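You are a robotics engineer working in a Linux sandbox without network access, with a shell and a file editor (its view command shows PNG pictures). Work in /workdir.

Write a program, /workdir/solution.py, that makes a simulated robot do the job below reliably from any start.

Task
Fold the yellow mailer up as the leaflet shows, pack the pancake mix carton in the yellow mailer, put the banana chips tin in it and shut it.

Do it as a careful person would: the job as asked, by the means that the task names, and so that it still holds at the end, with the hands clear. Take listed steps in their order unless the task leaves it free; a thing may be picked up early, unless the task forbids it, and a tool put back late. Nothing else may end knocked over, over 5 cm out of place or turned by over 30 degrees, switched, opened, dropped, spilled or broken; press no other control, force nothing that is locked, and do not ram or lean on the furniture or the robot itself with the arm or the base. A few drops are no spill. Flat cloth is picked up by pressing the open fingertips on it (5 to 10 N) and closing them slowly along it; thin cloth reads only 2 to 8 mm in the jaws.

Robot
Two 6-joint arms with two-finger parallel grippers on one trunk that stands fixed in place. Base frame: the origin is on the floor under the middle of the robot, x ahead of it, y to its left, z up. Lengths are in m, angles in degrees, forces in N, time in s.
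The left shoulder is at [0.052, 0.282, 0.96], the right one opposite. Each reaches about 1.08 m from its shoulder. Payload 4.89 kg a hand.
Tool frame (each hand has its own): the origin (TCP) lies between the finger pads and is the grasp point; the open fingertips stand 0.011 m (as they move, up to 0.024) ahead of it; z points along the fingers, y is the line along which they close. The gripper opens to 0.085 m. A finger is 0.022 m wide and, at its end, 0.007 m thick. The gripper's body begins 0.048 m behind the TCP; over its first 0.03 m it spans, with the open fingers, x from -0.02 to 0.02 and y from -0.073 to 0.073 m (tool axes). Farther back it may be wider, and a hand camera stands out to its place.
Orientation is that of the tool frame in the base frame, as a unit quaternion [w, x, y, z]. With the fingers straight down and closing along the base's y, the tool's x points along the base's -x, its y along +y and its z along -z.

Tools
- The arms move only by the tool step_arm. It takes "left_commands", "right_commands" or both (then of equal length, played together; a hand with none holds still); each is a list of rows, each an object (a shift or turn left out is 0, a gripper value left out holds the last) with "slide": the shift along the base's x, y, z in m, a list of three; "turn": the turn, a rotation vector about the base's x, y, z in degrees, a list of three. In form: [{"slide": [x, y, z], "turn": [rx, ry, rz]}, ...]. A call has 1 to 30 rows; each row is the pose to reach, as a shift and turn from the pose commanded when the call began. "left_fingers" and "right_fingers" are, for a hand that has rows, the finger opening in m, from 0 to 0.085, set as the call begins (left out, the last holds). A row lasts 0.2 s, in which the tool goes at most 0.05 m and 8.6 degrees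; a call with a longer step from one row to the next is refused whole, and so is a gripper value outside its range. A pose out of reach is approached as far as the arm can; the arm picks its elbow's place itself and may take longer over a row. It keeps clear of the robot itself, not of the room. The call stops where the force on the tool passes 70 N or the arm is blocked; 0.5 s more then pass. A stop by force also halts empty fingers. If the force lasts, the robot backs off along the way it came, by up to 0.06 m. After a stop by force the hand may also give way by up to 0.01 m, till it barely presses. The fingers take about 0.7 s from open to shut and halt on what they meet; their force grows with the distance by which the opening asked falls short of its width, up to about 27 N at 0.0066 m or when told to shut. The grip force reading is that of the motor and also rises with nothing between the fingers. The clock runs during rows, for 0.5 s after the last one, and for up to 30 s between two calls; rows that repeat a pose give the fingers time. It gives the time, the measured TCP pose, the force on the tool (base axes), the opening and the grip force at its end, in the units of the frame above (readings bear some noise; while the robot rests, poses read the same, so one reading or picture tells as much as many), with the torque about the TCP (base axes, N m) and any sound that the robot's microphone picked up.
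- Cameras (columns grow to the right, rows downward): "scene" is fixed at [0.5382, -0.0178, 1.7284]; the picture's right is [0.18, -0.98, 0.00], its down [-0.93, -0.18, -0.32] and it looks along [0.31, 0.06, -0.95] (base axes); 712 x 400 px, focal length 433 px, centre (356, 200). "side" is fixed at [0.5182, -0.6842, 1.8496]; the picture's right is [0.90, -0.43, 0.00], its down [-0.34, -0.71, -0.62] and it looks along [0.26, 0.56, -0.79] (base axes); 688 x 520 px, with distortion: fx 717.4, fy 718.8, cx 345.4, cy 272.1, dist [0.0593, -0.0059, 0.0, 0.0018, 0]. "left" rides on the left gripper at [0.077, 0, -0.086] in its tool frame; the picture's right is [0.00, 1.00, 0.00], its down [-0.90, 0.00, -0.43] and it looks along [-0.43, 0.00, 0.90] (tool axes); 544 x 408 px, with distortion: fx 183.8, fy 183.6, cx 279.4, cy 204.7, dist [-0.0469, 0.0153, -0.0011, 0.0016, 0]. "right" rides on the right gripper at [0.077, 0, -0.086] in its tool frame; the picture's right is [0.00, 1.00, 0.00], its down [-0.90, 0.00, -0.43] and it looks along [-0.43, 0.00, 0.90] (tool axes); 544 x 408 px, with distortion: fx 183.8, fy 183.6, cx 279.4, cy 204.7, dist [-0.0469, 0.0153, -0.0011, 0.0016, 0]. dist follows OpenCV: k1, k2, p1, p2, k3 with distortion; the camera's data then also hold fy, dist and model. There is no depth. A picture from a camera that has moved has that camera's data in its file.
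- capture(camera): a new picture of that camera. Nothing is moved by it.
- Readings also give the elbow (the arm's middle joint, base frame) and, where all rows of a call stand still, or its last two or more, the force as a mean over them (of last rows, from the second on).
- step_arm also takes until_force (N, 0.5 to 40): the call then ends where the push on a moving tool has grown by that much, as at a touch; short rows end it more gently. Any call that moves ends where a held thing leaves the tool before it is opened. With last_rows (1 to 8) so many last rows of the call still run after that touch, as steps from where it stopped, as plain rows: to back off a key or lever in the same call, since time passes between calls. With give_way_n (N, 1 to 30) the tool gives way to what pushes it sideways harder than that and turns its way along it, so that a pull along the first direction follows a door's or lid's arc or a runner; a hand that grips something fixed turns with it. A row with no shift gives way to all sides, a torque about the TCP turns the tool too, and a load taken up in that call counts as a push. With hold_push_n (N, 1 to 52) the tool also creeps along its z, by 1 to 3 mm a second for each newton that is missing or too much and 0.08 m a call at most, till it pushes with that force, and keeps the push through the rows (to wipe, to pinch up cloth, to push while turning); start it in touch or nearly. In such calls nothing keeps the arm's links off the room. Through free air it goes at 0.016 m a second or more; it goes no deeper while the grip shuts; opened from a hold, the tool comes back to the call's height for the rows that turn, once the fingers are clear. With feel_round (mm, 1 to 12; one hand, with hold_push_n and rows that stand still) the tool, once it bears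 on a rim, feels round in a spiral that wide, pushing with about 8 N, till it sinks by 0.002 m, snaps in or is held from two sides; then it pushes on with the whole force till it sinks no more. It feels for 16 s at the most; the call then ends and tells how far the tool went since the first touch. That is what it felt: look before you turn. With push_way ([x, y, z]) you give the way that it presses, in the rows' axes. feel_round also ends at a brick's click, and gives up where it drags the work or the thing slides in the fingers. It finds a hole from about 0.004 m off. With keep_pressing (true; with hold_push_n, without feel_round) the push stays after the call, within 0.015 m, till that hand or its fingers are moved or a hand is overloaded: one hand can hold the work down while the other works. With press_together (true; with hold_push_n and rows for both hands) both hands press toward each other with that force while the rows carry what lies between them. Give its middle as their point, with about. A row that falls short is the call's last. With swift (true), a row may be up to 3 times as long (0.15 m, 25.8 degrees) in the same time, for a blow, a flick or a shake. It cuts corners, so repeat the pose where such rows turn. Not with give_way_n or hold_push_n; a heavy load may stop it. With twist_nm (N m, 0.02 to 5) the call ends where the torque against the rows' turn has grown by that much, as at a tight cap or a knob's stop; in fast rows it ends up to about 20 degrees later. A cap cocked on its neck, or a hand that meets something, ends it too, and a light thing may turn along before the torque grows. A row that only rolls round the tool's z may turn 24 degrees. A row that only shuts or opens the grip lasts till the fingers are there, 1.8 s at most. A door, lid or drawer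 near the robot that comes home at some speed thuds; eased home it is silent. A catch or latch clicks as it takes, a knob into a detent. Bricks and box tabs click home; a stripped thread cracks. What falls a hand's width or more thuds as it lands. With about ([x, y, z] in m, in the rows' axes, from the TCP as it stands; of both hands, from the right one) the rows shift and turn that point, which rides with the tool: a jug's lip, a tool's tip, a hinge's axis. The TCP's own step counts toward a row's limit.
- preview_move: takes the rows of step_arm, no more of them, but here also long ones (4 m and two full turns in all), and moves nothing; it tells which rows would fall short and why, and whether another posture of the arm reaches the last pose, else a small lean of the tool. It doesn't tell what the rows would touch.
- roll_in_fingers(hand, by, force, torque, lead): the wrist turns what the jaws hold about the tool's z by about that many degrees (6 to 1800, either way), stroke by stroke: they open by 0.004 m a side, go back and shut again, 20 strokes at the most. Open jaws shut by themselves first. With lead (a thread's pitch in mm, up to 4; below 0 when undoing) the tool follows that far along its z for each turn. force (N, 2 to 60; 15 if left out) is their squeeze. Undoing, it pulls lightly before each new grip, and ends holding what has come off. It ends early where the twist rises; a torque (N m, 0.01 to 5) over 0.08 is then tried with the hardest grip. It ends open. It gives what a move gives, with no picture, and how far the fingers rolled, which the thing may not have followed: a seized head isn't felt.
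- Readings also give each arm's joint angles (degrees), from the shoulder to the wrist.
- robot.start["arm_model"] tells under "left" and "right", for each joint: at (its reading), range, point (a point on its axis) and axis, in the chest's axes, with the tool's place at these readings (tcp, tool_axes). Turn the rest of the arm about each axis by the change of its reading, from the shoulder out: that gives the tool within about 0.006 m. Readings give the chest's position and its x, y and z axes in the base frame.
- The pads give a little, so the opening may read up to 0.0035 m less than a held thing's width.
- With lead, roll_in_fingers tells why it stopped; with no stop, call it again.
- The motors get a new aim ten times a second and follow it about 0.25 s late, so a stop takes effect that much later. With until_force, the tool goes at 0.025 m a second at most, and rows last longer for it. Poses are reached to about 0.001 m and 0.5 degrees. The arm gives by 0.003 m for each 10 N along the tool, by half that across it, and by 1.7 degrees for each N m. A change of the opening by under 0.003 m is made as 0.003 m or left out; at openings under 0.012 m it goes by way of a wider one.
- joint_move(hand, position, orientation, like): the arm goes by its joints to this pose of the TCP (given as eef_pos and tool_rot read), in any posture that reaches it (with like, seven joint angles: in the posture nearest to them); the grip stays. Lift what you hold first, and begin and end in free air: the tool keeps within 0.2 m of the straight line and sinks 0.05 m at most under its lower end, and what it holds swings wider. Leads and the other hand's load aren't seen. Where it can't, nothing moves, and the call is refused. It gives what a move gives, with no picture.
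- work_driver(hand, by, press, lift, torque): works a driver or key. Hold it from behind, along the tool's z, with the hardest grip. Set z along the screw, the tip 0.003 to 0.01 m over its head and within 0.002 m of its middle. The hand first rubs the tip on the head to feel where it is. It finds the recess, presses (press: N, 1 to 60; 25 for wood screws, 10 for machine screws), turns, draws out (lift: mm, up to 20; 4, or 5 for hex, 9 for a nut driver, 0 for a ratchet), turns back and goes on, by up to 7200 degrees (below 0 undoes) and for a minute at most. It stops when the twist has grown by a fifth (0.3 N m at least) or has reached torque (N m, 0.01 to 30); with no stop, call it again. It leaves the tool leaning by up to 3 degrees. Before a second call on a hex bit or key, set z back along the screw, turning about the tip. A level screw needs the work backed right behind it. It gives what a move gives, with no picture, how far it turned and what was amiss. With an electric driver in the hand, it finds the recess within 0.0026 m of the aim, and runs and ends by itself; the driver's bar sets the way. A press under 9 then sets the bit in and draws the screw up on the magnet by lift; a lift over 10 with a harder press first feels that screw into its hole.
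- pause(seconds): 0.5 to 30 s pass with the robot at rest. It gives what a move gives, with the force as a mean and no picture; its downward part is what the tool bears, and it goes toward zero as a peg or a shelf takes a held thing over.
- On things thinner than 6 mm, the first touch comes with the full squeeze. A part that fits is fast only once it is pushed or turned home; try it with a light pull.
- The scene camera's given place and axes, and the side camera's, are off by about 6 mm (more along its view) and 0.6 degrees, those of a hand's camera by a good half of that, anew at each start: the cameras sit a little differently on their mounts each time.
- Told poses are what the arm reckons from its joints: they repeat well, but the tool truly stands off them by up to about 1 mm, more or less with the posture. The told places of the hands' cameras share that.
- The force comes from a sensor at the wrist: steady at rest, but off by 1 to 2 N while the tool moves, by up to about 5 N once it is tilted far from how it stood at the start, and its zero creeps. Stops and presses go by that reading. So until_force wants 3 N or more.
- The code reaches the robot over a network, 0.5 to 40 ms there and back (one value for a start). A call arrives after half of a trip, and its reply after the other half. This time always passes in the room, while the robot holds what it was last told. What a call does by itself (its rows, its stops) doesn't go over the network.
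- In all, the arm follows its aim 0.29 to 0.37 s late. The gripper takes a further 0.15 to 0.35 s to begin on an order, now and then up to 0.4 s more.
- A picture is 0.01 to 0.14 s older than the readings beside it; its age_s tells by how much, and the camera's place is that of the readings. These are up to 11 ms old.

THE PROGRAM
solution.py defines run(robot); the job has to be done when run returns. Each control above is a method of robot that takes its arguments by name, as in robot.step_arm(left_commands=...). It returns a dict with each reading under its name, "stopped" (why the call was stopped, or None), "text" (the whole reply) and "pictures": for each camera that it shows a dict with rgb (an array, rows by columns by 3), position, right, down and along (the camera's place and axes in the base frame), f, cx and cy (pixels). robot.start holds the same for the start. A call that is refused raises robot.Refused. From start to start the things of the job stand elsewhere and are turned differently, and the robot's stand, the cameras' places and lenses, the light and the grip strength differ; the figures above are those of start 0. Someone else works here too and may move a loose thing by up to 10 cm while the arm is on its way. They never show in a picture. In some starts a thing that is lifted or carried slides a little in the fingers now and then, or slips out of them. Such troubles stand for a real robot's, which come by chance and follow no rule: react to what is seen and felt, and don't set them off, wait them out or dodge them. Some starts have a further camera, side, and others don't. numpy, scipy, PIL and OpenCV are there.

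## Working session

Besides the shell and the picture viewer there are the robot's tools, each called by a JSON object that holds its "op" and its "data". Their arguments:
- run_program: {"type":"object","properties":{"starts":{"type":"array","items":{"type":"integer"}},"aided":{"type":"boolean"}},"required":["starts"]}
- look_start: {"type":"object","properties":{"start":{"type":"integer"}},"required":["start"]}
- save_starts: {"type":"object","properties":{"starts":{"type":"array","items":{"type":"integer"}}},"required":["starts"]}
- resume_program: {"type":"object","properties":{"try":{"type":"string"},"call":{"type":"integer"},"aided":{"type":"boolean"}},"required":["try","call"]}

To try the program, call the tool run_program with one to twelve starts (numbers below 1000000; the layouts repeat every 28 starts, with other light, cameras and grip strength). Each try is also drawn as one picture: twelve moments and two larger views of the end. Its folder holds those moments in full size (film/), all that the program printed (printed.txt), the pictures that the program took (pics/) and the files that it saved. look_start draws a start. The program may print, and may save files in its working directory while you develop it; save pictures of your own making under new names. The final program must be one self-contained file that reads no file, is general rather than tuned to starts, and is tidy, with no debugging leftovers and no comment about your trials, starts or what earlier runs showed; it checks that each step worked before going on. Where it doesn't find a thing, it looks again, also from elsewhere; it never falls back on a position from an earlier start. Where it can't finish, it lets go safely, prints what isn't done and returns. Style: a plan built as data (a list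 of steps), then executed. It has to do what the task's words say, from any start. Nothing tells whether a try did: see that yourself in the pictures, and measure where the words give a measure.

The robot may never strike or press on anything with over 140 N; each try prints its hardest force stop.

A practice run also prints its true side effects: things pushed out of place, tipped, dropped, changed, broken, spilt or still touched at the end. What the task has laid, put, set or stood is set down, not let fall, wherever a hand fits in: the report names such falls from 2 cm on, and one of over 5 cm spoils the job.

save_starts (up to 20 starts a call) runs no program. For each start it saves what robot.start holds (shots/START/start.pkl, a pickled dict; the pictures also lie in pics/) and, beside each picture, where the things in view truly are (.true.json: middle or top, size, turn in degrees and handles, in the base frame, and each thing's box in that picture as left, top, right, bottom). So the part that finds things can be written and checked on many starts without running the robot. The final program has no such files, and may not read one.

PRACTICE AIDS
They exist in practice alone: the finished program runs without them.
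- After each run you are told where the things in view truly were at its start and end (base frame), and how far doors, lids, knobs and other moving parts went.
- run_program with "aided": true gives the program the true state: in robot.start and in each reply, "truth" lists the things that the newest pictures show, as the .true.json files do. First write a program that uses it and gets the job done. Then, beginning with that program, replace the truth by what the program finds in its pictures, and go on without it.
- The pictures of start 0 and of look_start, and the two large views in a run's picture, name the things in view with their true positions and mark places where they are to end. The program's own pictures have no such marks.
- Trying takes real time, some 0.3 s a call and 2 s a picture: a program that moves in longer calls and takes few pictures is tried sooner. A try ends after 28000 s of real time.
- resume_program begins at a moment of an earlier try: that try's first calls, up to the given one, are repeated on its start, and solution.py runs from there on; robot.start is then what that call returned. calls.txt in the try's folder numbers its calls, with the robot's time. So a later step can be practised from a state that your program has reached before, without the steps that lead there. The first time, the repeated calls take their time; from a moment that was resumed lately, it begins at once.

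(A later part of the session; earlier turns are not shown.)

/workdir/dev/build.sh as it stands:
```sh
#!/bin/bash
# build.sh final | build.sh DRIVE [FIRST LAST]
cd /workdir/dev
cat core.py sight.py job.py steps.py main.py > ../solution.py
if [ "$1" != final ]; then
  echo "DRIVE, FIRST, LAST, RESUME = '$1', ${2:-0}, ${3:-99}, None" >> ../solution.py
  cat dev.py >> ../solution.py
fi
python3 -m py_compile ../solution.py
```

```bash
cd /workdir/dev; cat job.py; sed -n 1,330p steps.py
```

```text
class Job:
    """The hands, the cameras and what they have found."""

    def __init__(self, robot):
        self.robot, self.arms, self.sight = robot, Arms(robot), Sight()
        self.cameras = [camera for camera in CAMERAS if camera != 'side' or camera in robot.start['pictures']]
        self.views, self.edge, self.lane = [], None, None

    @property
    def origin(self):
        return np.array([self.sight['x'], self.sight['y'], TABLE])

    @property
    def axes(self):
        return turn(Z, self.sight['yaw'])

    def local(self, point):
        return self.axes.T @ (point - self.origin)

    def at(self, place, R, opening=0):
        """The pose with the middle of the fingertips at a place of the mailer's frame."""
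        return self.origin + self.axes @ (np.asarray(place, float) - R[:, 2] * tip_length(opening)), self.axes @ R

    def against(self, place, way, R, depth=7, opening=0):
        """The pose at which the fingers, pushing along `way`, meet a face at that place."""
        return self.at(place - way * tip_extent(R, way, depth), R, opening)

    def look(self):
        self.views = [self.sight.view(camera, self.robot.capture(camera=camera)['pictures'][camera]) for camera in self.cameras]
        return self.views

    def expect(self, angles, doubt):
        for crease, angle in angles.items():
            self.sight.expect(crease, angle, doubt)

    def expect_place(self, origin, spin, doubt):
        for name, value, share in zip(STATE, (*origin[:2], self.sight['yaw'] + spin), (1, 1, 0.4)):
            self.sight.expect(name, value, doubt * share)

    def sees_mailer(self, drift=2, guesses=({},)):
        """Look and fit the mailer's outline, near its last place or else anywhere, from the best of some guesses of angles."""
        for name, share in zip(STATE, (1, 1, 0.5)):
            self.sight.loosen(name, drift * share)
        views = self.look()
        fits = [self.sight.fitted(views, angles) for angles in guesses]
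        best = max(fits, key=lambda fit: fit.share + 0.02 * (fit is fits[0]))
        if best.share < 0.72:
            elsewhere = self.sight.searched(views).fitted(views, guesses[0])
            best = elsewhere if elsewhere.share > best.share + 0.08 else best
        if best.share > 0.35:
            self.sight = best
        return best.share > 0.35

    def locate(self, drift=2, guesses=({},)):
        require(self.sees_mailer(drift, guesses) or self.sees_mailer(drift, guesses), 'the mailer cannot be made out')

    def measure(self, crease, angles, drift=2):
        """The angle of a crease that should have come to the first of these, but may lie near another."""
        self.sight.expect(crease, angles[0], 8)
        self.locate(drift, [{crease: angle} for angle in angles])
        return self.sight[crease]

    def has_turned(self, crease, angle):
        """Whether a small panel, which should have come to that angle, is gone from where it stood."""
        before = self.sight[crease]
        self.sight.expect(crease, angle, 4)
        self.locate(1.5)
        stayed = self.sight.shows_card(self.views, crease, before)
        if stayed:
            self.sight.expect(crease, before, 8)
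        return not stayed

    def mailer_stays(self):
        """Look again, with both hands free; tells whether the mailer is still seen where it was."""
        origin, axes = self.origin, self.axes
        if not self.sees_mailer():
            self.look_around(self.sees_mailer, 'mailer')
            return False
        return np.linalg.norm(self.origin - origin) + 2 * np.linalg.norm(turn_between(axes, self.axes)) < 18

    def come_near(self, ways, fingers=()):
        """Take hands along `ways()` to the mailer, going after it if it is no longer where it was."""
        for _ in range(4):
            paths = ways()
            self.arms.move(paths, fingers)
            if self.mailer_stays():
                return
            self.arms.move({side: [self.arms.shifted(side, 60 * Z)] for side in paths})
        raise Trouble('the mailer does not stay in place')

    def find(self, thing, floor=0):
        return find_thing(self.views, thing.colour, np.array(thing.size), floor)

    def look_around(self, sees, name):
        """Look until `sees()` gives something, taking the hands and their cameras elsewhere as need be."""
        for place in (None, (640, 300), (540, 430), (850, 400)):
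            if place:
                self.arms.move({side: [self.arms.shifted(side, Z * max(0, TABLE + 280 - self.arms.aim[side][0][2])),
                                       (np.array([place[0], (self.lane or 0) - side * place[1], TABLE + 320]), DOWN)] for side in HAND})
            found = sees()
            if found:
                return found
        raise Trouble(f'the {name} is not to be found')

    def seek(self, thing):
        return self.look_around(lambda: self.look() and self.find(thing), thing.name)


# ---------------------------------------------------------------- folding

def survey(job):
    """Find the blank, the table's edge and a lane between the things; two close looks also true up the cameras."""
    job.expect_place(np.array([750, 0]), -90, 500)
    job.sight = job.sight.searched(job.look())
    job.look_around(job.sees_mailer, 'mailer')
    right, left = sorted(job.seek(thing)[0][1] for thing in (CARTON, TIN))
    job.lane = np.clip(np.clip(20, right + 265, left - 290) if left - right > 555 else (left + right) / 2 - 12, -20, 160)
    for heading in (0, 110):
        job.arms.move({side: [(job.origin + (20, -side * 130, 190), turn(Z, side * heading) @ DOWN)] for side in HAND}, {1: 85, -1: 85})
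        job.locate(0)
    job.edge = find_table_edge([view for view in job.views if view.camera in HAND.values()])


def hold_down(job, side, place, R, newtons, opening=0):
    """Press the mailer onto the table with the fingertips."""
    arms = job.arms

    def above(height):
        return job.against(np.array([*place, CARD + height]), -Z, R, opening=opening)

    arms.move({side: [above(22), above(8)]})
    free = arms.force(side)
    arms.move({side: [above(-newtons / 4)]}, step=4)
    arms.press({side: free}, newtons)


def square_up(job):
    """With a finger on each back ear, slide the blank until its front crease lies along the table's edge."""
    arms = job.arms
    goal = np.array([job.edge + 52, job.lane, TABLE])
    hands = {side: SQUARE @ tool(-side * 35, 60) for side in HAND}

    def over_ears(height, shift=0, spin=0):
        spots = {side: job.origin + shift + turn(Z, spin) @ job.axes @ (side * 108, 82, CARD + height) for side in HAND}
        return {side: [(spots[side] + Z * tip_extent(R, -Z) - R[:, 2] * tip_length(0), R)] for side, R in hands.items()}

    for _ in range(8):
        job.come_near(lambda: over_ears(70), {1: 0, -1: 0})
        shift, spin = goal - job.origin, turn_between(job.axes, SQUARE)[2]
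        if abs(shift[0]) < 3 and abs(shift[1]) < 15 and abs(spin) < 2:
            return
        spin = np.clip(1.4 * spin, -40, 40)
        arms.move(over_ears(8))
        free = {side: arms.force(side) for side in HAND}
        arms.move(over_ears(-2), step=4)
        arms.press(free, 8)
        if job.mailer_stays():
            sunk = {side: arms.aim[side][0] - path[0][0] for side, path in over_ears(0).items()}
            way = [over_ears(0, 1.1 * shift * t, spin * t) for t in sweep(0, 1, 0.1)]
            arms.move({side: [(poses[side][0][0] + sunk[side], hands[side]) for poses in way] for side in HAND}, step=15)
            job.expect_place(goal, 0.67 * spin, 3 + np.linalg.norm(shift) / 10 + abs(spin) / 4)
        arms.move({side: [arms.shifted(side, 12 * Z), arms.shifted(side, 70 * Z)] for side in HAND})
        job.locate()
    raise Trouble('the blank does not come square to the edge')


def get_under_flap(job, holder, pusher):
    """Tip the blank over the table's edge, put the left fingers under its raised far end and hold its base down."""
    arms = job.arms
    low, wide = np.array([-56, 238, 2.0]), 70

    def over_front(height):
        return job.against(np.array([15, -104, height]), -Z, holder, opening=wide)

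    for _ in range(3):
        arms.move({1: [job.at((30, -130, 110), holder), over_front(22)],
                   -1: [job.at((-150, 200, 120), pusher), job.against(low - 34 * X + 20 * Z, -Z, pusher)]}, {1: wide, -1: 0})
        job.locate()
        if abs(job.origin[0] - job.edge - 52) < 6 and abs(job.origin[1] - job.lane) < 25:
            break
        arms.move({side: [arms.shifted(side, 100 * Z)] for side in HAND})
        square_up(job)
    arms.move({1: [over_front(12)], -1: [job.against(low - 34 * X, -Z, pusher)]}, step=10)
    arms.move({1: [over_front(-6.5)]}, step=4)
    arms.move({-1: [job.against(low, -Z, pusher)]}, step=15)
    arms.move({1: [over_front(12)]}, step=5)
    hold_down(job, 1, (15, -20), holder, 26, wide)
    job.expect({'back wall': 6, 'lid': 4}, 2)
    job.locate(3)


def fold_back_wall(job):
    """Swing the blank's far end up and over, then slide down the lid and bend the back wall itself further."""
    arms = job.arms
    holder, pusher = tool(0, 19), tool(80, 38, 90)

    def lifting(angle, inward=0.0, out=0):
        """On the tuck flap's edge, or that share of the way from there to the back wall."""
        along, way = np.array([0, cos(angle), sin(angle)]), np.array([0, -sin(angle), cos(angle)])
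        R = tool(80 + 25 * min(1, 3 * inward), 38 + 22 * min(1, 3 * inward), 90)
        place = np.array([-56 + 16 * inward - out, 54, CARD / 2]) + (184 - 134 * inward) * along - way * CARD / 2
        return job.against(place, way, R, 14)

    for _ in range(3):
        if job.sight['back wall'] < 15:
            get_under_flap(job, holder, pusher)
            arms.move({-1: [lifting(t) for t in sweep(5, 25)]}, step=12)
        else:
            below = job.sight['back wall'] - 10
            arms.move({-1: [lifting(below, out=50), lifting(below)]})
        arms.move({-1: [lifting(t) for t in sweep(max(35, job.sight['back wall']), 135)]}, step=35)
        arms.move({-1: [lifting(135, t) for t in sweep(0, 1, 0.12)]}, step=20)
        arms.move({-1: [lifting(t, 1) for t in sweep(135, 158, 5)]}, step=5)
        arms.wait(8)
        arms.move({-1: [lifting(t, 1) for t in sweep(158, 132)] + [lifting(132, t) for t in sweep(1, 0, 0.12)]}, step=20)
        arms.move({-1: [lifting(t) for t in sweep(132, 80)] + [lifting(80, out=50)]}, step=35)
        job.expect({'right back ear': -26, 'left back ear': -26, 'lid': 2, 'tuck flap': 0}, 3)
        angle = job.measure('back wall', sweep(91, 0, 25))
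        if not 15 < angle < 82:
            arms.move({1: [arms.shifted(1, 30 * Z), job.at((30, -150, 60), holder)]}, step=30)
        if angle > 82:
            return
    raise Trouble('the back wall does not stay up')


def fold_front_wall(job):
    """Pull the front wall out over the table's edge, then swing it up and over from beneath."""
    arms = job.arms
    holder, pusher = tool(90, 41, 90), tool(0, 45)
    hinge = np.array([24, -54, CARD / 2])

    def lifting(angle):
        along, way = np.array([0, -cos(angle), sin(angle)]), np.array([0, sin(angle), cos(angle)])
        if angle < 45:
            return job.at(hinge + 62.5 * along - way * CARD / 2 + pusher @ (11, 0, 13 + (45 - angle) / 9), pusher)
        return job.at(hinge + 49.5 * along - way * CARD / 2 + pusher @ (11, 0, 0), pusher)

    job.come_near(lambda: {-1: [job.at((-200, 10, 150), holder), job.at((-110, 15, 60), holder)]})
    hold_down(job, -1, (-62, 25), holder, 28)
    for _ in range(5):
        missing = job.origin[0] - job.edge - 27
        if abs(missing) < 3:
            break
        arms.move({-1: [arms.shifted(-1, -X * (1.1 * missing + 3 * np.sign(missing))), arms.shifted(-1, -X * 1.1 * missing)]}, step=8)
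        job.expect_place(job.origin - X * missing, 0, 5)
        job.locate()
    require(abs(job.origin[0] - job.edge - 27) < 8, "the front wall does not come out over the table's edge")
    for _ in range(3):
        arms.move({1: [job.at((30, -150, 30), pusher), job.at((30, -135, -25), pusher), lifting(-8)]}, {1: 0})
        arms.move({1: [lifting(t) for t in sweep(0, 30)]}, step=6)
        arms.move({1: [lifting(t) for t in sweep(30, 159)]}, step=12)
        arms.wait(8)
        arms.move({1: [lifting(t) for t in sweep(159, 60)] + [job.at((150, -130, 80), pusher)]}, step=20)
        job.expect({'back wall': 86.5, 'right front ear': -38, 'left front ear': -38}, 3)
        if job.measure('front wall', sweep(93, 0, 25)) > 82:
            arms.move({-1: [arms.shifted(-1, 22 * Z)]}, step=10)
            job.locate()
            hold_down(job, -1, (-58, 5), holder, 26)
            job.locate()
            return
    raise Trouble('the front wall does not stay up')


def fold_ear(job, side, end):
    """Turn in the ear on one side of the front wall (end -1) or the back wall (end 1)."""
    arms = job.arms
    flip = np.array([side, -end, 1])
    wall = 'front' if end < 0 else 'back'

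    def pushing(angle, out=0):
        R = tool(-side * (90 + end * np.interp(angle, (0, 150), (14, -12))), np.interp(angle, (60, 150), (35, 42)), -side * 90)
        along, way = np.array([cos(angle), sin(angle), 0]), np.array([-sin(angle), cos(angle), 0])
        place = flip * (np.array([85, -55, 17]) + 38 * along - way * CARD / 2)
        return job.against(place - out * R[:, 2], flip * way, R)

    for _ in range(3):
        arms.move({side: [pushing(-55, 50), pushing(-55)]}, {side: 0})
        arms.move({side: [pushing(t) for t in sweep(-45, 150, 12)]}, step=9)
        arms.wait(4)
        arms.move({side: [pushing(t) for t in sweep(150, 50, 20)] + [pushing(50, 70)]}, step=20)
        job.sight.loosen(f'{wall} wall', 4)
        if job.has_turned(f'{HAND[side]} {wall} ear', 87):
            return
    raise Trouble('an ear does not stay turned in')


def carry(job, sides, origin, yaw):
    """Take the mailer to a new place with the hands that bear on it or grip it."""
    arms = job.arms
    spin = turn_between(job.axes, turn(Z, yaw))[2]
    way = [(job.origin + (origin - job.origin) * t, turn(Z, spin * t)) for t in sweep(0, 1, 0.25)]
    arms.move({side: [(o + Q @ (arms.aim[side][0] - job.origin), Q @ arms.aim[side][1]) for o, Q in way] for side in sides},
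              step=8, swing=2)
    job.expect_place(origin, spin, 4)
    job.locate()


def bring_over_edge(job, side, movers):
    """Slide and turn the mailer until the front corner of a side flap stands out over the table's edge."""
    corner, yaw, overhang = (side * 198, -49.5, 0), -90 - side * 7, 23
    if side in movers:
        hold_down(job, side, (side * 180, 15), tool(-side * 60, 55, -side * 90), 14)
    for _ in range(4):
        carry(job, movers, np.array([job.edge - overhang - (turn(Z, yaw) @ corner)[0], job.origin[1], TABLE]), yaw)
        missing = (job.origin + job.axes @ corner)[0] - job.edge + overhang
        if abs(missing) < 4:
            break
    require(abs(missing) < 8, "the side flap does not come out over the table's edge")
    if side in movers:
        job.arms.move({side: [job.arms.shifted(side, 40 * Z)]})
        job.locate()


def raise_side_wall(job, side):
    """Swing a side flap up by its front corner and leave it standing half raised."""
    arms = job.arms
    R = tool(0, 45, -side * 90)

    def lifting(angle, out=0):
        along, way = np.array([side * cos(angle), 0, sin(angle)]), np.array([-side * sin(angle), 0, cos(angle)])
        return job.against(np.array([side * 88.3, -38 - out, CARD / 2]) + 110 * along - way * CARD / 2, way, R, 14)

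    for _ in range(3):
        arms.move({side: [job.at((side * 198, -80, 60), R), lifting(-6, 35), lifting(-6)]})
        arms.move({side: [lifting(t) for t in sweep(0, 30)]}, step=10)
        arms.move({side: [lifting(t) for t in sweep(30, 92)]}, step=20)
        arms.wait(3)
        arms.move({side: [lifting(t) for t in sweep(92, 35)] + [lifting(35, 40)]}, step=25)
        job.expect({f'{HAND[side]} wall top': 1, f'{HAND[side]} inner wall': 1}, 1)
        if job.measure(f'{HAND[side]} outer wall', (47, 24, 0), drift=3) > 38:
            return
    raise Trouble('the side flap does not stay raised')


def pinch_home(job, side):
    """Rock the pinching fingers, which walks the inner wall's tabs to their slots, then press on top; tells if both clicked."""
    arms = job.arms
    arms.clicks = 0

    def leaning(u, z, lean=0, opening=0):
        return job.at((side * u, -2, z), tool(-side * 90, 90 + lean, -side * 90), opening)

    for lean in (7, 14, 7, 0) * 4:
        arms.move({side: [leaning(84.6 + 0.38 * lean, 22, lean, 13)] * 2}, {side: 6})
        if arms.clicks >= 2:
            break
    arms.move({side: [leaning(85, 22, 0, 30)]}, {side: 30})
    arms.move({side: [leaning(85, 82, 0, 30)]})
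    arms.move({side: [leaning(83, 73)] * 3}, {side: 0})
    arms.move({side: [leaning(83, 58)] * 8}, step=5)
    arms.move({side: [leaning(85, 80)]})
    return arms.clicks >= 2


def roll_side_wall(job, side):
    """Stand the outer wall against one finger, roll the inner wall over with the other and pinch it home."""
    arms = job.arms
    wide, outside = 58, 90.2

    def inner_tip(u, z, dip, opening=wide):
        place = (side * (u + opening / 2 * sin(dip)), 0, z - opening / 2 * cos(dip))
        return job.at(place, tool(-side * 90, dip, -side * 90), opening)

    def rising(angle, back=0):
        r = np.interp(angle, (50, 90), (116, 106)) + back
        return inner_tip(88.3 + r * cos(angle) + 6 * sin(angle), CARD / 2 + r * sin(angle) - 6 * cos(angle),
                         np.interp(angle, (50, 90), (42, 30)))

    def rolling(angle):
        u, z = 88.3 - 44 * sin(angle) + 2.5 * cos(angle), 64.5 + 44 * cos(angle) + 1.5 * sin(angle)
        return inner_tip(u, z, max(30, np.degrees(np.arcsin(max(0, outside - u) / wide))))

    def catching(angle, above=0):
        """Astride a wall that has sprung back, with the outer fingertip on its outer face."""
        r = np.interp(angle, (50, 90), (56, 36))
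        return inner_tip(88.3 + r * cos(angle) + 2 * sin(angle) - wide * sin(52), r * sin(angle) + wide * cos(52) + above, 52)

    arms.move({side: [rising(36, 45), rising(36)]}, {side: wide})
    arms.move({side: [rising(t) for t in sweep(36, 90)]}, step=20)
    arms.move({side: [rolling(t) for t in sweep(10, 90)]}, step=9)
    for again in (False, True, True):
        if again:
            arms.move({side: [arms.shifted(side, 30 * Z), catching(40, 45), catching(40)]}, {side: wide}, step=15)
            arms.move({side: [catching(t) for t in sweep(40, 90)]}, step=9)
        arms.move({side: [inner_tip(outside - wide * sin(dip), np.interp(dip, (52, 90), (66, 40)), dip)
                          for dip in sweep(58, 90, 8)]}, step=9)
        for opening, z in ((46, 33), (34, 27), (23, 22), (13, 22)):
            arms.move({side: [inner_tip(outside + 0.5 - opening, z, 90, opening)] * 2}, {side: opening})
        if pinch_home(job, side):
            job.expect({f'{HAND[side]} {part}': 89.8 for part in ('outer wall', 'wall top', 'inner wall', 'front ear', 'back ear')}, 0.3)
            job.expect({'front wall': 88.5, 'back wall': 88.5}, 1)
            job.locate()
            return
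    raise Trouble('the tabs do not click into their slots')


def astride(job, side, out=0):
    """The pose for pinching a finished side wall, or so far back from it."""
    R = turn(X, 25) @ tool(-side * 90, 90, -side * 90)
    return job.at(np.array([side * 85, 4, 30]) - R[:, 2] * out, R, 10)


def change_hands(job):
    """Hold the mailer by its finished right wall, which frees the left hand."""
    arms = job.arms
    arms.move({1: [astride(job, 1, 60)] * 3}, {1: 32})
    arms.move({1: [astride(job, 1)]})
    free = arms.force(1)
    arms.set_fingers(1, 0)
    require(6 < arms.opening(1) < 14, 'the right wall is not between the fingers')
    arms.press({1: free}, 12)
    arms.move({-1: [arms.shifted(-1, 30 * Z), job.at((-190, -10, 110), tool(90, 41, 90))]})
    job.locate()


def slide_back(job):
    """Slide the tray in from the table's edge and let go of it."""
    arms = job.arms
    arms.move({-1: [job.at((-200, -60, 150), tool(90, 90, 90))]})
    carry(job, [1], np.array([job.edge + 66, max(job.lane, 40), TABLE]), -90)
    arms.move({1: [astride(job, 1)] * 3}, {1: 30})
    arms.move({1: [astride(job, 1, 70), job.at((200, -60, 150), tool(-90, 90, -90), 30)]})
    job.locate()


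# ---------------------------------------------------------------- packing

def is_packed(job, thing):
    """Whether the last look shows the thing lying in the tray, clear of where the wings and the tuck flap will go."""
    found = job.find(thing, thing.floor)
    if not found:
        return False
    middle, askew = job.local(found[0]), found[1] - job.sight['yaw'] if thing is CARTON else 0
    reach = np.abs(turn(Z, askew)[:2, :2]) @ thing.size[:2] / 2
    return abs(middle[0]) + reach[0] < 73 and -45 < middle[1] - reach[1] and middle[1] + reach[1] < 58
```

```bash
cd /workdir/dev; sed -n 330,540p steps.py
```

```text
def is_held(job, side, thing):
    return thing.grip + 0.9 < job.arms.opening(side) < thing.size[1] + 3


def pick_up(job, thing):
    """Take a thing across its width and lift it a little; tells which hand has it, or None if the grip failed."""
    arms = job.arms
    middle, yaw = job.seek(thing)
    side = 1 if middle[1] < job.origin[1] else -1

    def above(height):
        facing = (yaw + side * 135 + 90) % 180 - 90 - side * 135 if thing is CARTON else 180
        return middle + Z * (height + tip_length(thing.size[1])), turn(Z, facing - 180) @ DOWN

    def is_there():
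        job.look()
        found = job.find(thing)
        return not found or np.linalg.norm(found[0] - middle) < 10

    for _ in range(4):
        aimed_at = middle
        arms.move({side: [above(130), above(70)]}, {side: 80})
        middle, yaw = job.seek(thing)
        if np.linalg.norm(middle - aimed_at) < 15:
            break
    arms.move({side: [above(40)]})
    if is_there() and not arms.attempt({side: [above(thing.grip_height)]}, until_force=8) and is_there():
        arms.set_fingers(side, thing.grip)
        if is_held(job, side, thing) and not arms.attempt({side: [above(CARRY + thing.grip_height)]}, step=20, carrying=True):
            return side
    arms.set_fingers(side, 80)
    arms.move({side: [above(130)]})
    return None


def put_in(job, side, thing):
    """Carry the held thing over the side wall and set it down; if something is in the way, set it down beside the tray.

    The carton goes in with the hand leaning clear of the lid.
    """
    arms, width = job.arms, thing.size[1]
    level = tool(-side * 90, 90) if thing is CARTON else tool(0, 90)
    R, spot = (turn(X, 7) @ level, np.array([0, 3, 25.0])) if thing is CARTON else (level, np.array([0, -6, 27.5]))

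    def beside(height):
        return job.at((side * 210, 0, height + thing.grip_height), level, width)

    def held(back):
        return job.at(spot - R[:, 2] * back - Y * back / 5, R, width)

    def carries(path, **options):
        return is_held(job, side, thing) and not arms.attempt({side: path}, step=35, carrying=True, **options)

    if carries([beside(CARRY)]):
        job.locate()
        in_hand, (grip, axes) = job.find(thing, CARRY), arms.aim[side]
        if in_hand:
            spot -= level[:, 0] * np.clip((in_hand[0] - grip) @ axes[:, 0], -20, 20)
        if carries([beside(90), held(75)]) and not carries([held(0)], until_force=8):
            if np.linalg.norm(arms.aim[side][0] - held(0)[0]) > 25 and carries([held(75), beside(90), beside(CARRY)]):
                carries([beside(0)], until_force=8)
    arms.set_fingers(side, width + (5 if thing is CARTON else 10))
    arms.move({side: [held(75) if abs(job.local(arms.aim[side][0])[0]) < 40 else arms.shifted(side, 70 * Z)]}, step=25)
    job.locate(4)
    packed = is_packed(job, thing)
    arms.move({side: [arms.shifted(side, 25 * Z), job.at((side * 220, -55, 150), level, width)]}, step=30)
    return packed


def pack(job, thing):
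    for _ in range(5):
        side = pick_up(job, thing)
        if side and put_in(job, side, thing):
            return
        job.locate()
        if is_packed(job, thing):
            return
    raise Trouble(f'the {thing.name} does not come to lie in the mailer')


# ---------------------------------------------------------------- shutting

def over_front_wall(job, side, out=0):
    """The pose for pinching the front wall, or so far back from it."""
    R = tool(-side * 90, 78)
    return job.at(np.array([side * 8, -54.5, 36]) - R[:, 2] * out, R, 3)


def hold_front_wall(job, side):
    arms = job.arms
    for _ in range(3):
        job.come_near(lambda: {side: [over_front_wall(job, side, 70)]}, {side: 24})
        if not arms.attempt({side: [over_front_wall(job, side)]}, until_force=12):
            free = arms.force(side)
            arms.set_fingers(side, 0)
            if 1 < arms.opening(side) < 6:
                arms.press({side: free}, 20)
                return
            arms.set_fingers(side, 24)
    raise Trouble('the front wall does not come between the fingers')


def fold_wing(job, side):
    """Turn in one of the lid's wings while the other hand holds the front wall."""
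    arms = job.arms
    holder, flip = -side, np.array([side, 1, 1])

    def pushing(angle, out=0):
        R = tool(-side * np.interp(angle, (0, 60, 160), (110, 90, 35)), 30, -side * 90)
        along, way = np.array([cos(angle), -sin(angle), 0]), np.array([-sin(angle), -cos(angle), 0])
        place = flip * (np.array([77, 56, 106]) + 39 * along - way * CARD / 2)
        return job.against(place - out * R[:, 2], flip * way, R)

    hold_front_wall(job, holder)
    for _ in range(3):
        arms.move({side: [pushing(-25, 50), pushing(-25)]}, {side: 0})
        arms.move({side: [pushing(t) for t in sweep(-15, 170, 12)]}, step=9)
        arms.wait(7)
        arms.move({side: [pushing(t) for t in sweep(170, 60, 20)] + [pushing(60, 80)]}, step=20)
        job.expect({'lid': -1, 'back wall': 89, 'front wall': 90}, 1)
        if job.has_turned(f'{HAND[side]} wing', 95):
            arms.move({holder: [over_front_wall(job, holder)] * 3}, {holder: 24})
            arms.move({holder: [over_front_wall(job, holder, 60), job.at((holder * 220, -60, 150), tool(side * 90, 78), 24)]})
            job.locate()
            return
    raise Trouble('a wing does not stay turned in')


def hold_corner(job):
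    """Lay the right hand's fingers on the front corner of the right wall, clear of the lid's way."""
    arms = job.arms
    R, spot = tool(-112, 6, 180), np.array([82, -48, 66.0])
    job.come_near(lambda: {1: [job.against(spot + (120, 0, 70), -Z, tool(-112, 45, -90)), job.against(spot + (50, 0, 30), -Z, R)]}, {1: 0})
    arms.move({1: [job.against(spot + 8 * Z, -Z, R)]})
    free = arms.force(1)
    arms.move({1: [job.against(spot - 5 * Z, -Z, R)]}, step=4)
    arms.press({1: free}, 22)
    job.locate()


def fold_tuck_flap(job):
    arms = job.arms
    hinge = np.array([25, 56, 168.8])

    def gripping(angle, out=0, aside=0):
        R = tool(0, 90 - angle, -90)
        return job.at(hinge + aside * X - R[:, 2] * (14 + out), R, 3)

    arms.move({-1: [job.at((-190, -10, 185), tool(0, 90, -90)), gripping(0, 4, -160)]}, {-1: 50})
    arms.move({-1: [gripping(0, 4), gripping(0)]}, step=30)
    arms.set_fingers(-1, 0)
    require(1 < arms.opening(-1) < 6, 'the tuck flap is not between the fingers')
    arms.move({-1: [gripping(t) for t in sweep(0, 95, 7)]})
    arms.wait(3)
    arms.move({-1: [gripping(t) for t in sweep(95, 52, 8)]})
    arms.set_fingers(-1, 30)
    arms.move({-1: [gripping(52, 60)]}, step=25)
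    job.expect({'lid': 0, 'back wall': 90}, 1)
    require(job.measure('tuck flap', (52, 26, 0)) > 35, 'the tuck flap does not stay bent')


def shut_lid(job):
    """Cup the lid and its flap between the open fingers, so that the flap slips in behind the front wall."""
    arms = job.arms
    wide, hinge, tucked = 36, np.array([42, 54.5, 64.5]), 118

    def frame(angle):
        return np.array([0, -sin(angle), cos(angle)]), np.array([0, cos(angle), sin(angle)])

    def touching(lid, inset, lean, by=(0, 0, 0)):
        """The rear fingertip on the lid, `inset` short of the flap's crease; the hand leans to the front."""
        along, outward = frame(lid)
        tip = hinge + (104.3 - inset) * along + outward * CARD / 2
        return job.at(tip - frame(lean)[1] * wide / 2 + by, tool(0, 90 - lean, -90), wide)

    def inset(lid, flap, lean):
        """How far from the crease the rear tip lies when the front tip holds the flap at that angle."""
        outward = frame(lid + flap)[1]
        gap = CARD / 2 * (frame(lid)[1] @ outward - 1) - wide * frame(lean)[1] @ outward
        return gap / (frame(lid)[0] @ outward)

    def cupping(lid):
        lean = max(0, lid - 35)
        return touching(lid, inset(lid, np.interp(lid, (0, 40), (104, tucked)), lean), lean)

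    arms.move({-1: [touching(0, 0, 0, (0, -30, 60)), touching(0, 0, 0, (0, 14, 45))]}, {-1: wide})
    arms.move({-1: [touching(0, 6, 0, 14 * Y), cupping(0)]}, step=6)
    arms.move({-1: [cupping(t) for t in sweep(0, 50, 4)]}, step=8)
    arms.move({-1: [cupping(t) for t in sweep(50, 66, 4)]}, step=8)
    deep = inset(66, tucked, 31)
    arms.move({-1: [touching(t, deep, np.interp(t, (66, 72), (31, -14))) for t in sweep(66, 72, 1)]})
    arms.move({-1: [touching(t, deep, -14) for t in sweep(72, 94, 4)]}, step=5)
    arms.wait(8)
    arms.move({-1: [arms.shifted(-1, 60 * Z)]}, step=10)
    job.expect({'tuck flap': 88, 'back wall': 91}, 1)
    require(job.measure('lid', (91, 65, 40)) > 79, 'the lid does not stay shut')


def stand_back(job):
    arms = job.arms
    arms.move({1: [arms.shifted(1, 12 * Z), arms.shifted(1, job.axes @ (80, 0, 80))]}, step=20)
    arms.move({-1: [arms.shifted(-1, job.axes @ (-200, -50, 50))]})
    arms.wait(3)
    require(job.measure('lid', (91, 65, 40)) > 79, 'the lid has come open')
```

```bash
cd /workdir/dev; ./build.sh sight; cat dev.py | head -80; cat sum.sh
```

```text
# ======== development wrapper (not part of the final program)
import inspect, pickle, os, time
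np.set_printoptions(precision=1, suppress=True, linewidth=200)
_LOG = open('log.txt', 'w')
def log(*a): print(*a, file=_LOG, flush=True)
_JOB = [None]
_T, _OLD, _N, _REPLIES, _EV = {}, {}, [0], [], []
def _short(n): return ''.join(w[0] for w in n.split()) if ' ' in n else n
def _note(o):
    t = o.get('truth'); got = {}
    if t:
        for x in (t['things'] if isinstance(t, dict) else t): got[x['name'].replace('yellow mailer ', '').replace('lid wing', 'wing')] = x
    _T.update(got); return got
def _where():
    st = [f for f in inspect.stack(0)[2:] if f.function in {s[1].__name__ for s in PLAN}]
    return '%s:%d' % (st[-1].function, st[-1].lineno - globals()[st[-1].function].__code__.co_firstlineno) if st else '?'
def _I(v): return ','.join('%d' % round(x) for x in v)
class _Robot:
    def __init__(s, r): s.r = r; s.start = r.start; s.Refused = r.Refused; s.job = None; _note(r.start)
    def tell(s, o, tag=''):
        _note(o); _REPLIES.append((_where(), {k: v for k, v in o.items() if k != 'pictures'})); j = s.job
        now = {n: round(v['now']) for n, v in _T.items() if 'now' in v}; ch = ' '.join('%s=%d' % (_short(n), v) for n, v in now.items() if abs(v - _OLD.get(n, 0)) > 1)
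        _OLD.update({n: v for n, v in now.items() if abs(v - _OLD.get(n, 0)) > 1}); m = _T.get('yellow mailer')
        e = _I((j.axes.T @ (np.array(m['centre']) * 1000 - j.origin))[:2]) + ' %.0f' % ((m['yaw'] - j.sight['yaw'] + 180) % 360 - 180) + (' tilt%d' % m['tilt'] if m['tilt'] else '') if m else ''
        heard = [l for l in o['text'].split('\n') if 'heard' in l]
        log(' ', _where() + tag, '|', ch, '|', e, 'L' + _I(j.axes.T @ o['left_wrist_force']), 'R' + _I(j.axes.T @ o['right_wrist_force']),
            'w%.1f,%.1f' % (o['left_gripper_width'] * 1000, o['right_gripper_width'] * 1000), *heard, 'STOPPED ' + o['stopped'] if o['stopped'] else '')
        return o
    def step_arm(s, **k): return s.tell(s.r.step_arm(**k))
    def pause(s, **k): return s.tell(s.r.pause(**k), 'w')
    def capture(s, **k):
        o = s.r.capture(**k); s.fresh.update(_note(o)); return o
    def __getattr__(s, n): return getattr(s.r, n)
def _true_state():
    m = _T['yellow mailer']
    return np.array([m['centre'][0] * 1000, m['centre'][1] * 1000, m['yaw'], *[_T[n]['now'] if n in _T else 0 for n in CREASES]])
_look, _locate, _run = Job.look, Job.sees_mailer, run
def look(job):
    job.robot.fresh = {}; views = _look(job); _N[0] += 1
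    pics = {v.camera: {**v.picture, 'rgb': cv2.imencode('.png', v.picture['rgb'])[1]} for v in views}
    pickle.dump(dict(tag=_where(), pics=pics, truth=dict(_T), fresh=list(job.robot.fresh), mean=job.sight.mean, spread=job.sight.spread, events=list(_EV), edge=job.edge,
                     aim=job.arms.aim, reply={k: v for k, v in job.arms.reply.items() if k != 'pictures'}), open('look%03d.pkl' % _N[0], 'wb')); _EV.clear()
    return views
def locate(job, *a, **k):
    t0 = time.process_time(); out = _locate(job, *a, **k); s = job.sight
    if _T:
        t = _true_state(); e = s.mean[:len(STATE)] - t; e[2] = (e[2] + 180) % 360 - 180; e[:2] = (job.axes.T @ [*e[:2], 0])[:2]
        log('LOOK', _N[0], _where(), 'err', e[:3], ' '.join('%s%+d' % (_short(n), round(x)) for n, x in zip(CREASES, e[3:]) if abs(x) > 5 and n in job.robot.fresh), 'fit', '%.2f' % s.share, '%.1fs' % (time.process_time() - t0))
        if DRIVE == 'truth':
            s.mean[:len(STATE)] = t
    else:
        log('LOOK', _N[0], _where(), s.mean[:3], ' '.join('%s=%d' % (_short(n), round(x)) for n, x in zip(CREASES, s.mean[3:]) if abs(x - _OLD.get(n, 0)) > 1.5), 'fit', '%.2f' % s.share); _OLD.update(zip(CREASES, s.mean[3:]))
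    return out
Job.look, Job.sees_mailer = look, locate
_find = Job.find
def find(job, thing, floor=0):
    f = _find(job, thing, floor); t = _T.get(thing.name)
    log('  FIND', thing.colour, floor, f and (f[0], round(f[1])), *(('true', np.array(t['centre']) * 1000, t['yaw'], t.get('tilt')) if t else ())); return f
Job.find = find
for _n in ('expect', 'loosen'):
    def _w(s, *a, _f=getattr(Sight, _n), _n=_n): (_EV.append((_n, *a)) if s is _JOB[0].sight else 0); return _f(s, *a)
    setattr(Sight, _n, _w)
_init = Job.__init__
def _ji(job, robot):
    _init(job, robot); robot.job = job; _JOB[0] = job
    if RESUME:
        d = pickle.load(open(RESUME[0], 'rb')); job.sight, job.edge, job.lane = Sight(), d['edge'], d['lane']; job.sight.mean, job.sight.spread = d['mean'], d['spread']; job.arms.aim = d['aim']; job.cameras = d['cameras']
Job.__init__ = _ji
def _staged(i, f):
    def g(job, *a):
        pickle.dump(dict(edge=job.edge, lane=job.lane, mean=job.sight.mean, spread=job.sight.spread, aim=job.arms.aim, cameras=job.cameras), open('stage%02d.pkl' % i, 'wb'))
        log('=====', i, f.__name__, str(a)[:20], 'time', job.arms.reply['time_s'], 'edge', job.edge, 'lane', job.lane); return f(job, *a)
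    g.__name__ = f.__name__; return g
PLAN = [(s[0], _staged(i, s[1]), *s[2:]) for i, s in enumerate(PLAN)][FIRST:LAST]
def run(robot):
    try: _run(_Robot(robot))
    finally: pickle.dump(_REPLIES, open('replies.pkl', 'wb'))
#!/bin/bash
# sum.sh RUN : short digest of every start of a run
for d in /workdir/runs/$1_start*; do python3 - $d <<'P'
import sys,re,numpy as np
d=sys.argv[1]; L=open(d+'/log.txt').read().split('\n')
E=np.array([[float(x) for x in re.search(r'err \[(.*?)\]',l)[1].split()] for l in L if l.startswith('LOOK') and 'err' in l][4:] or [[0,0,0]])
F=[float(re.search(r'fit (\S+)',l)[1]) for l in L if l.startswith('LOOK')]
st=[l.split()[0] for l in L if 'STOPPED' in l]; S=[l for l in L if l.startswith('=====')]
cnt=lambda t:sum(l.startswith('LOOK') and t in l for l in L)
print(d.split('_')[-1],'steps',len(S),' '.join(S[-1].split()[-4:])[:22],'maxerr',abs(E).max(0),'minfit',min(F),'looks',len(F),'sq',cnt('square_up'),'ear',cnt('fold_ear'),'wing',cnt('fold_wing'),'pack',cnt('pack'),'stops',st)
P
done
```

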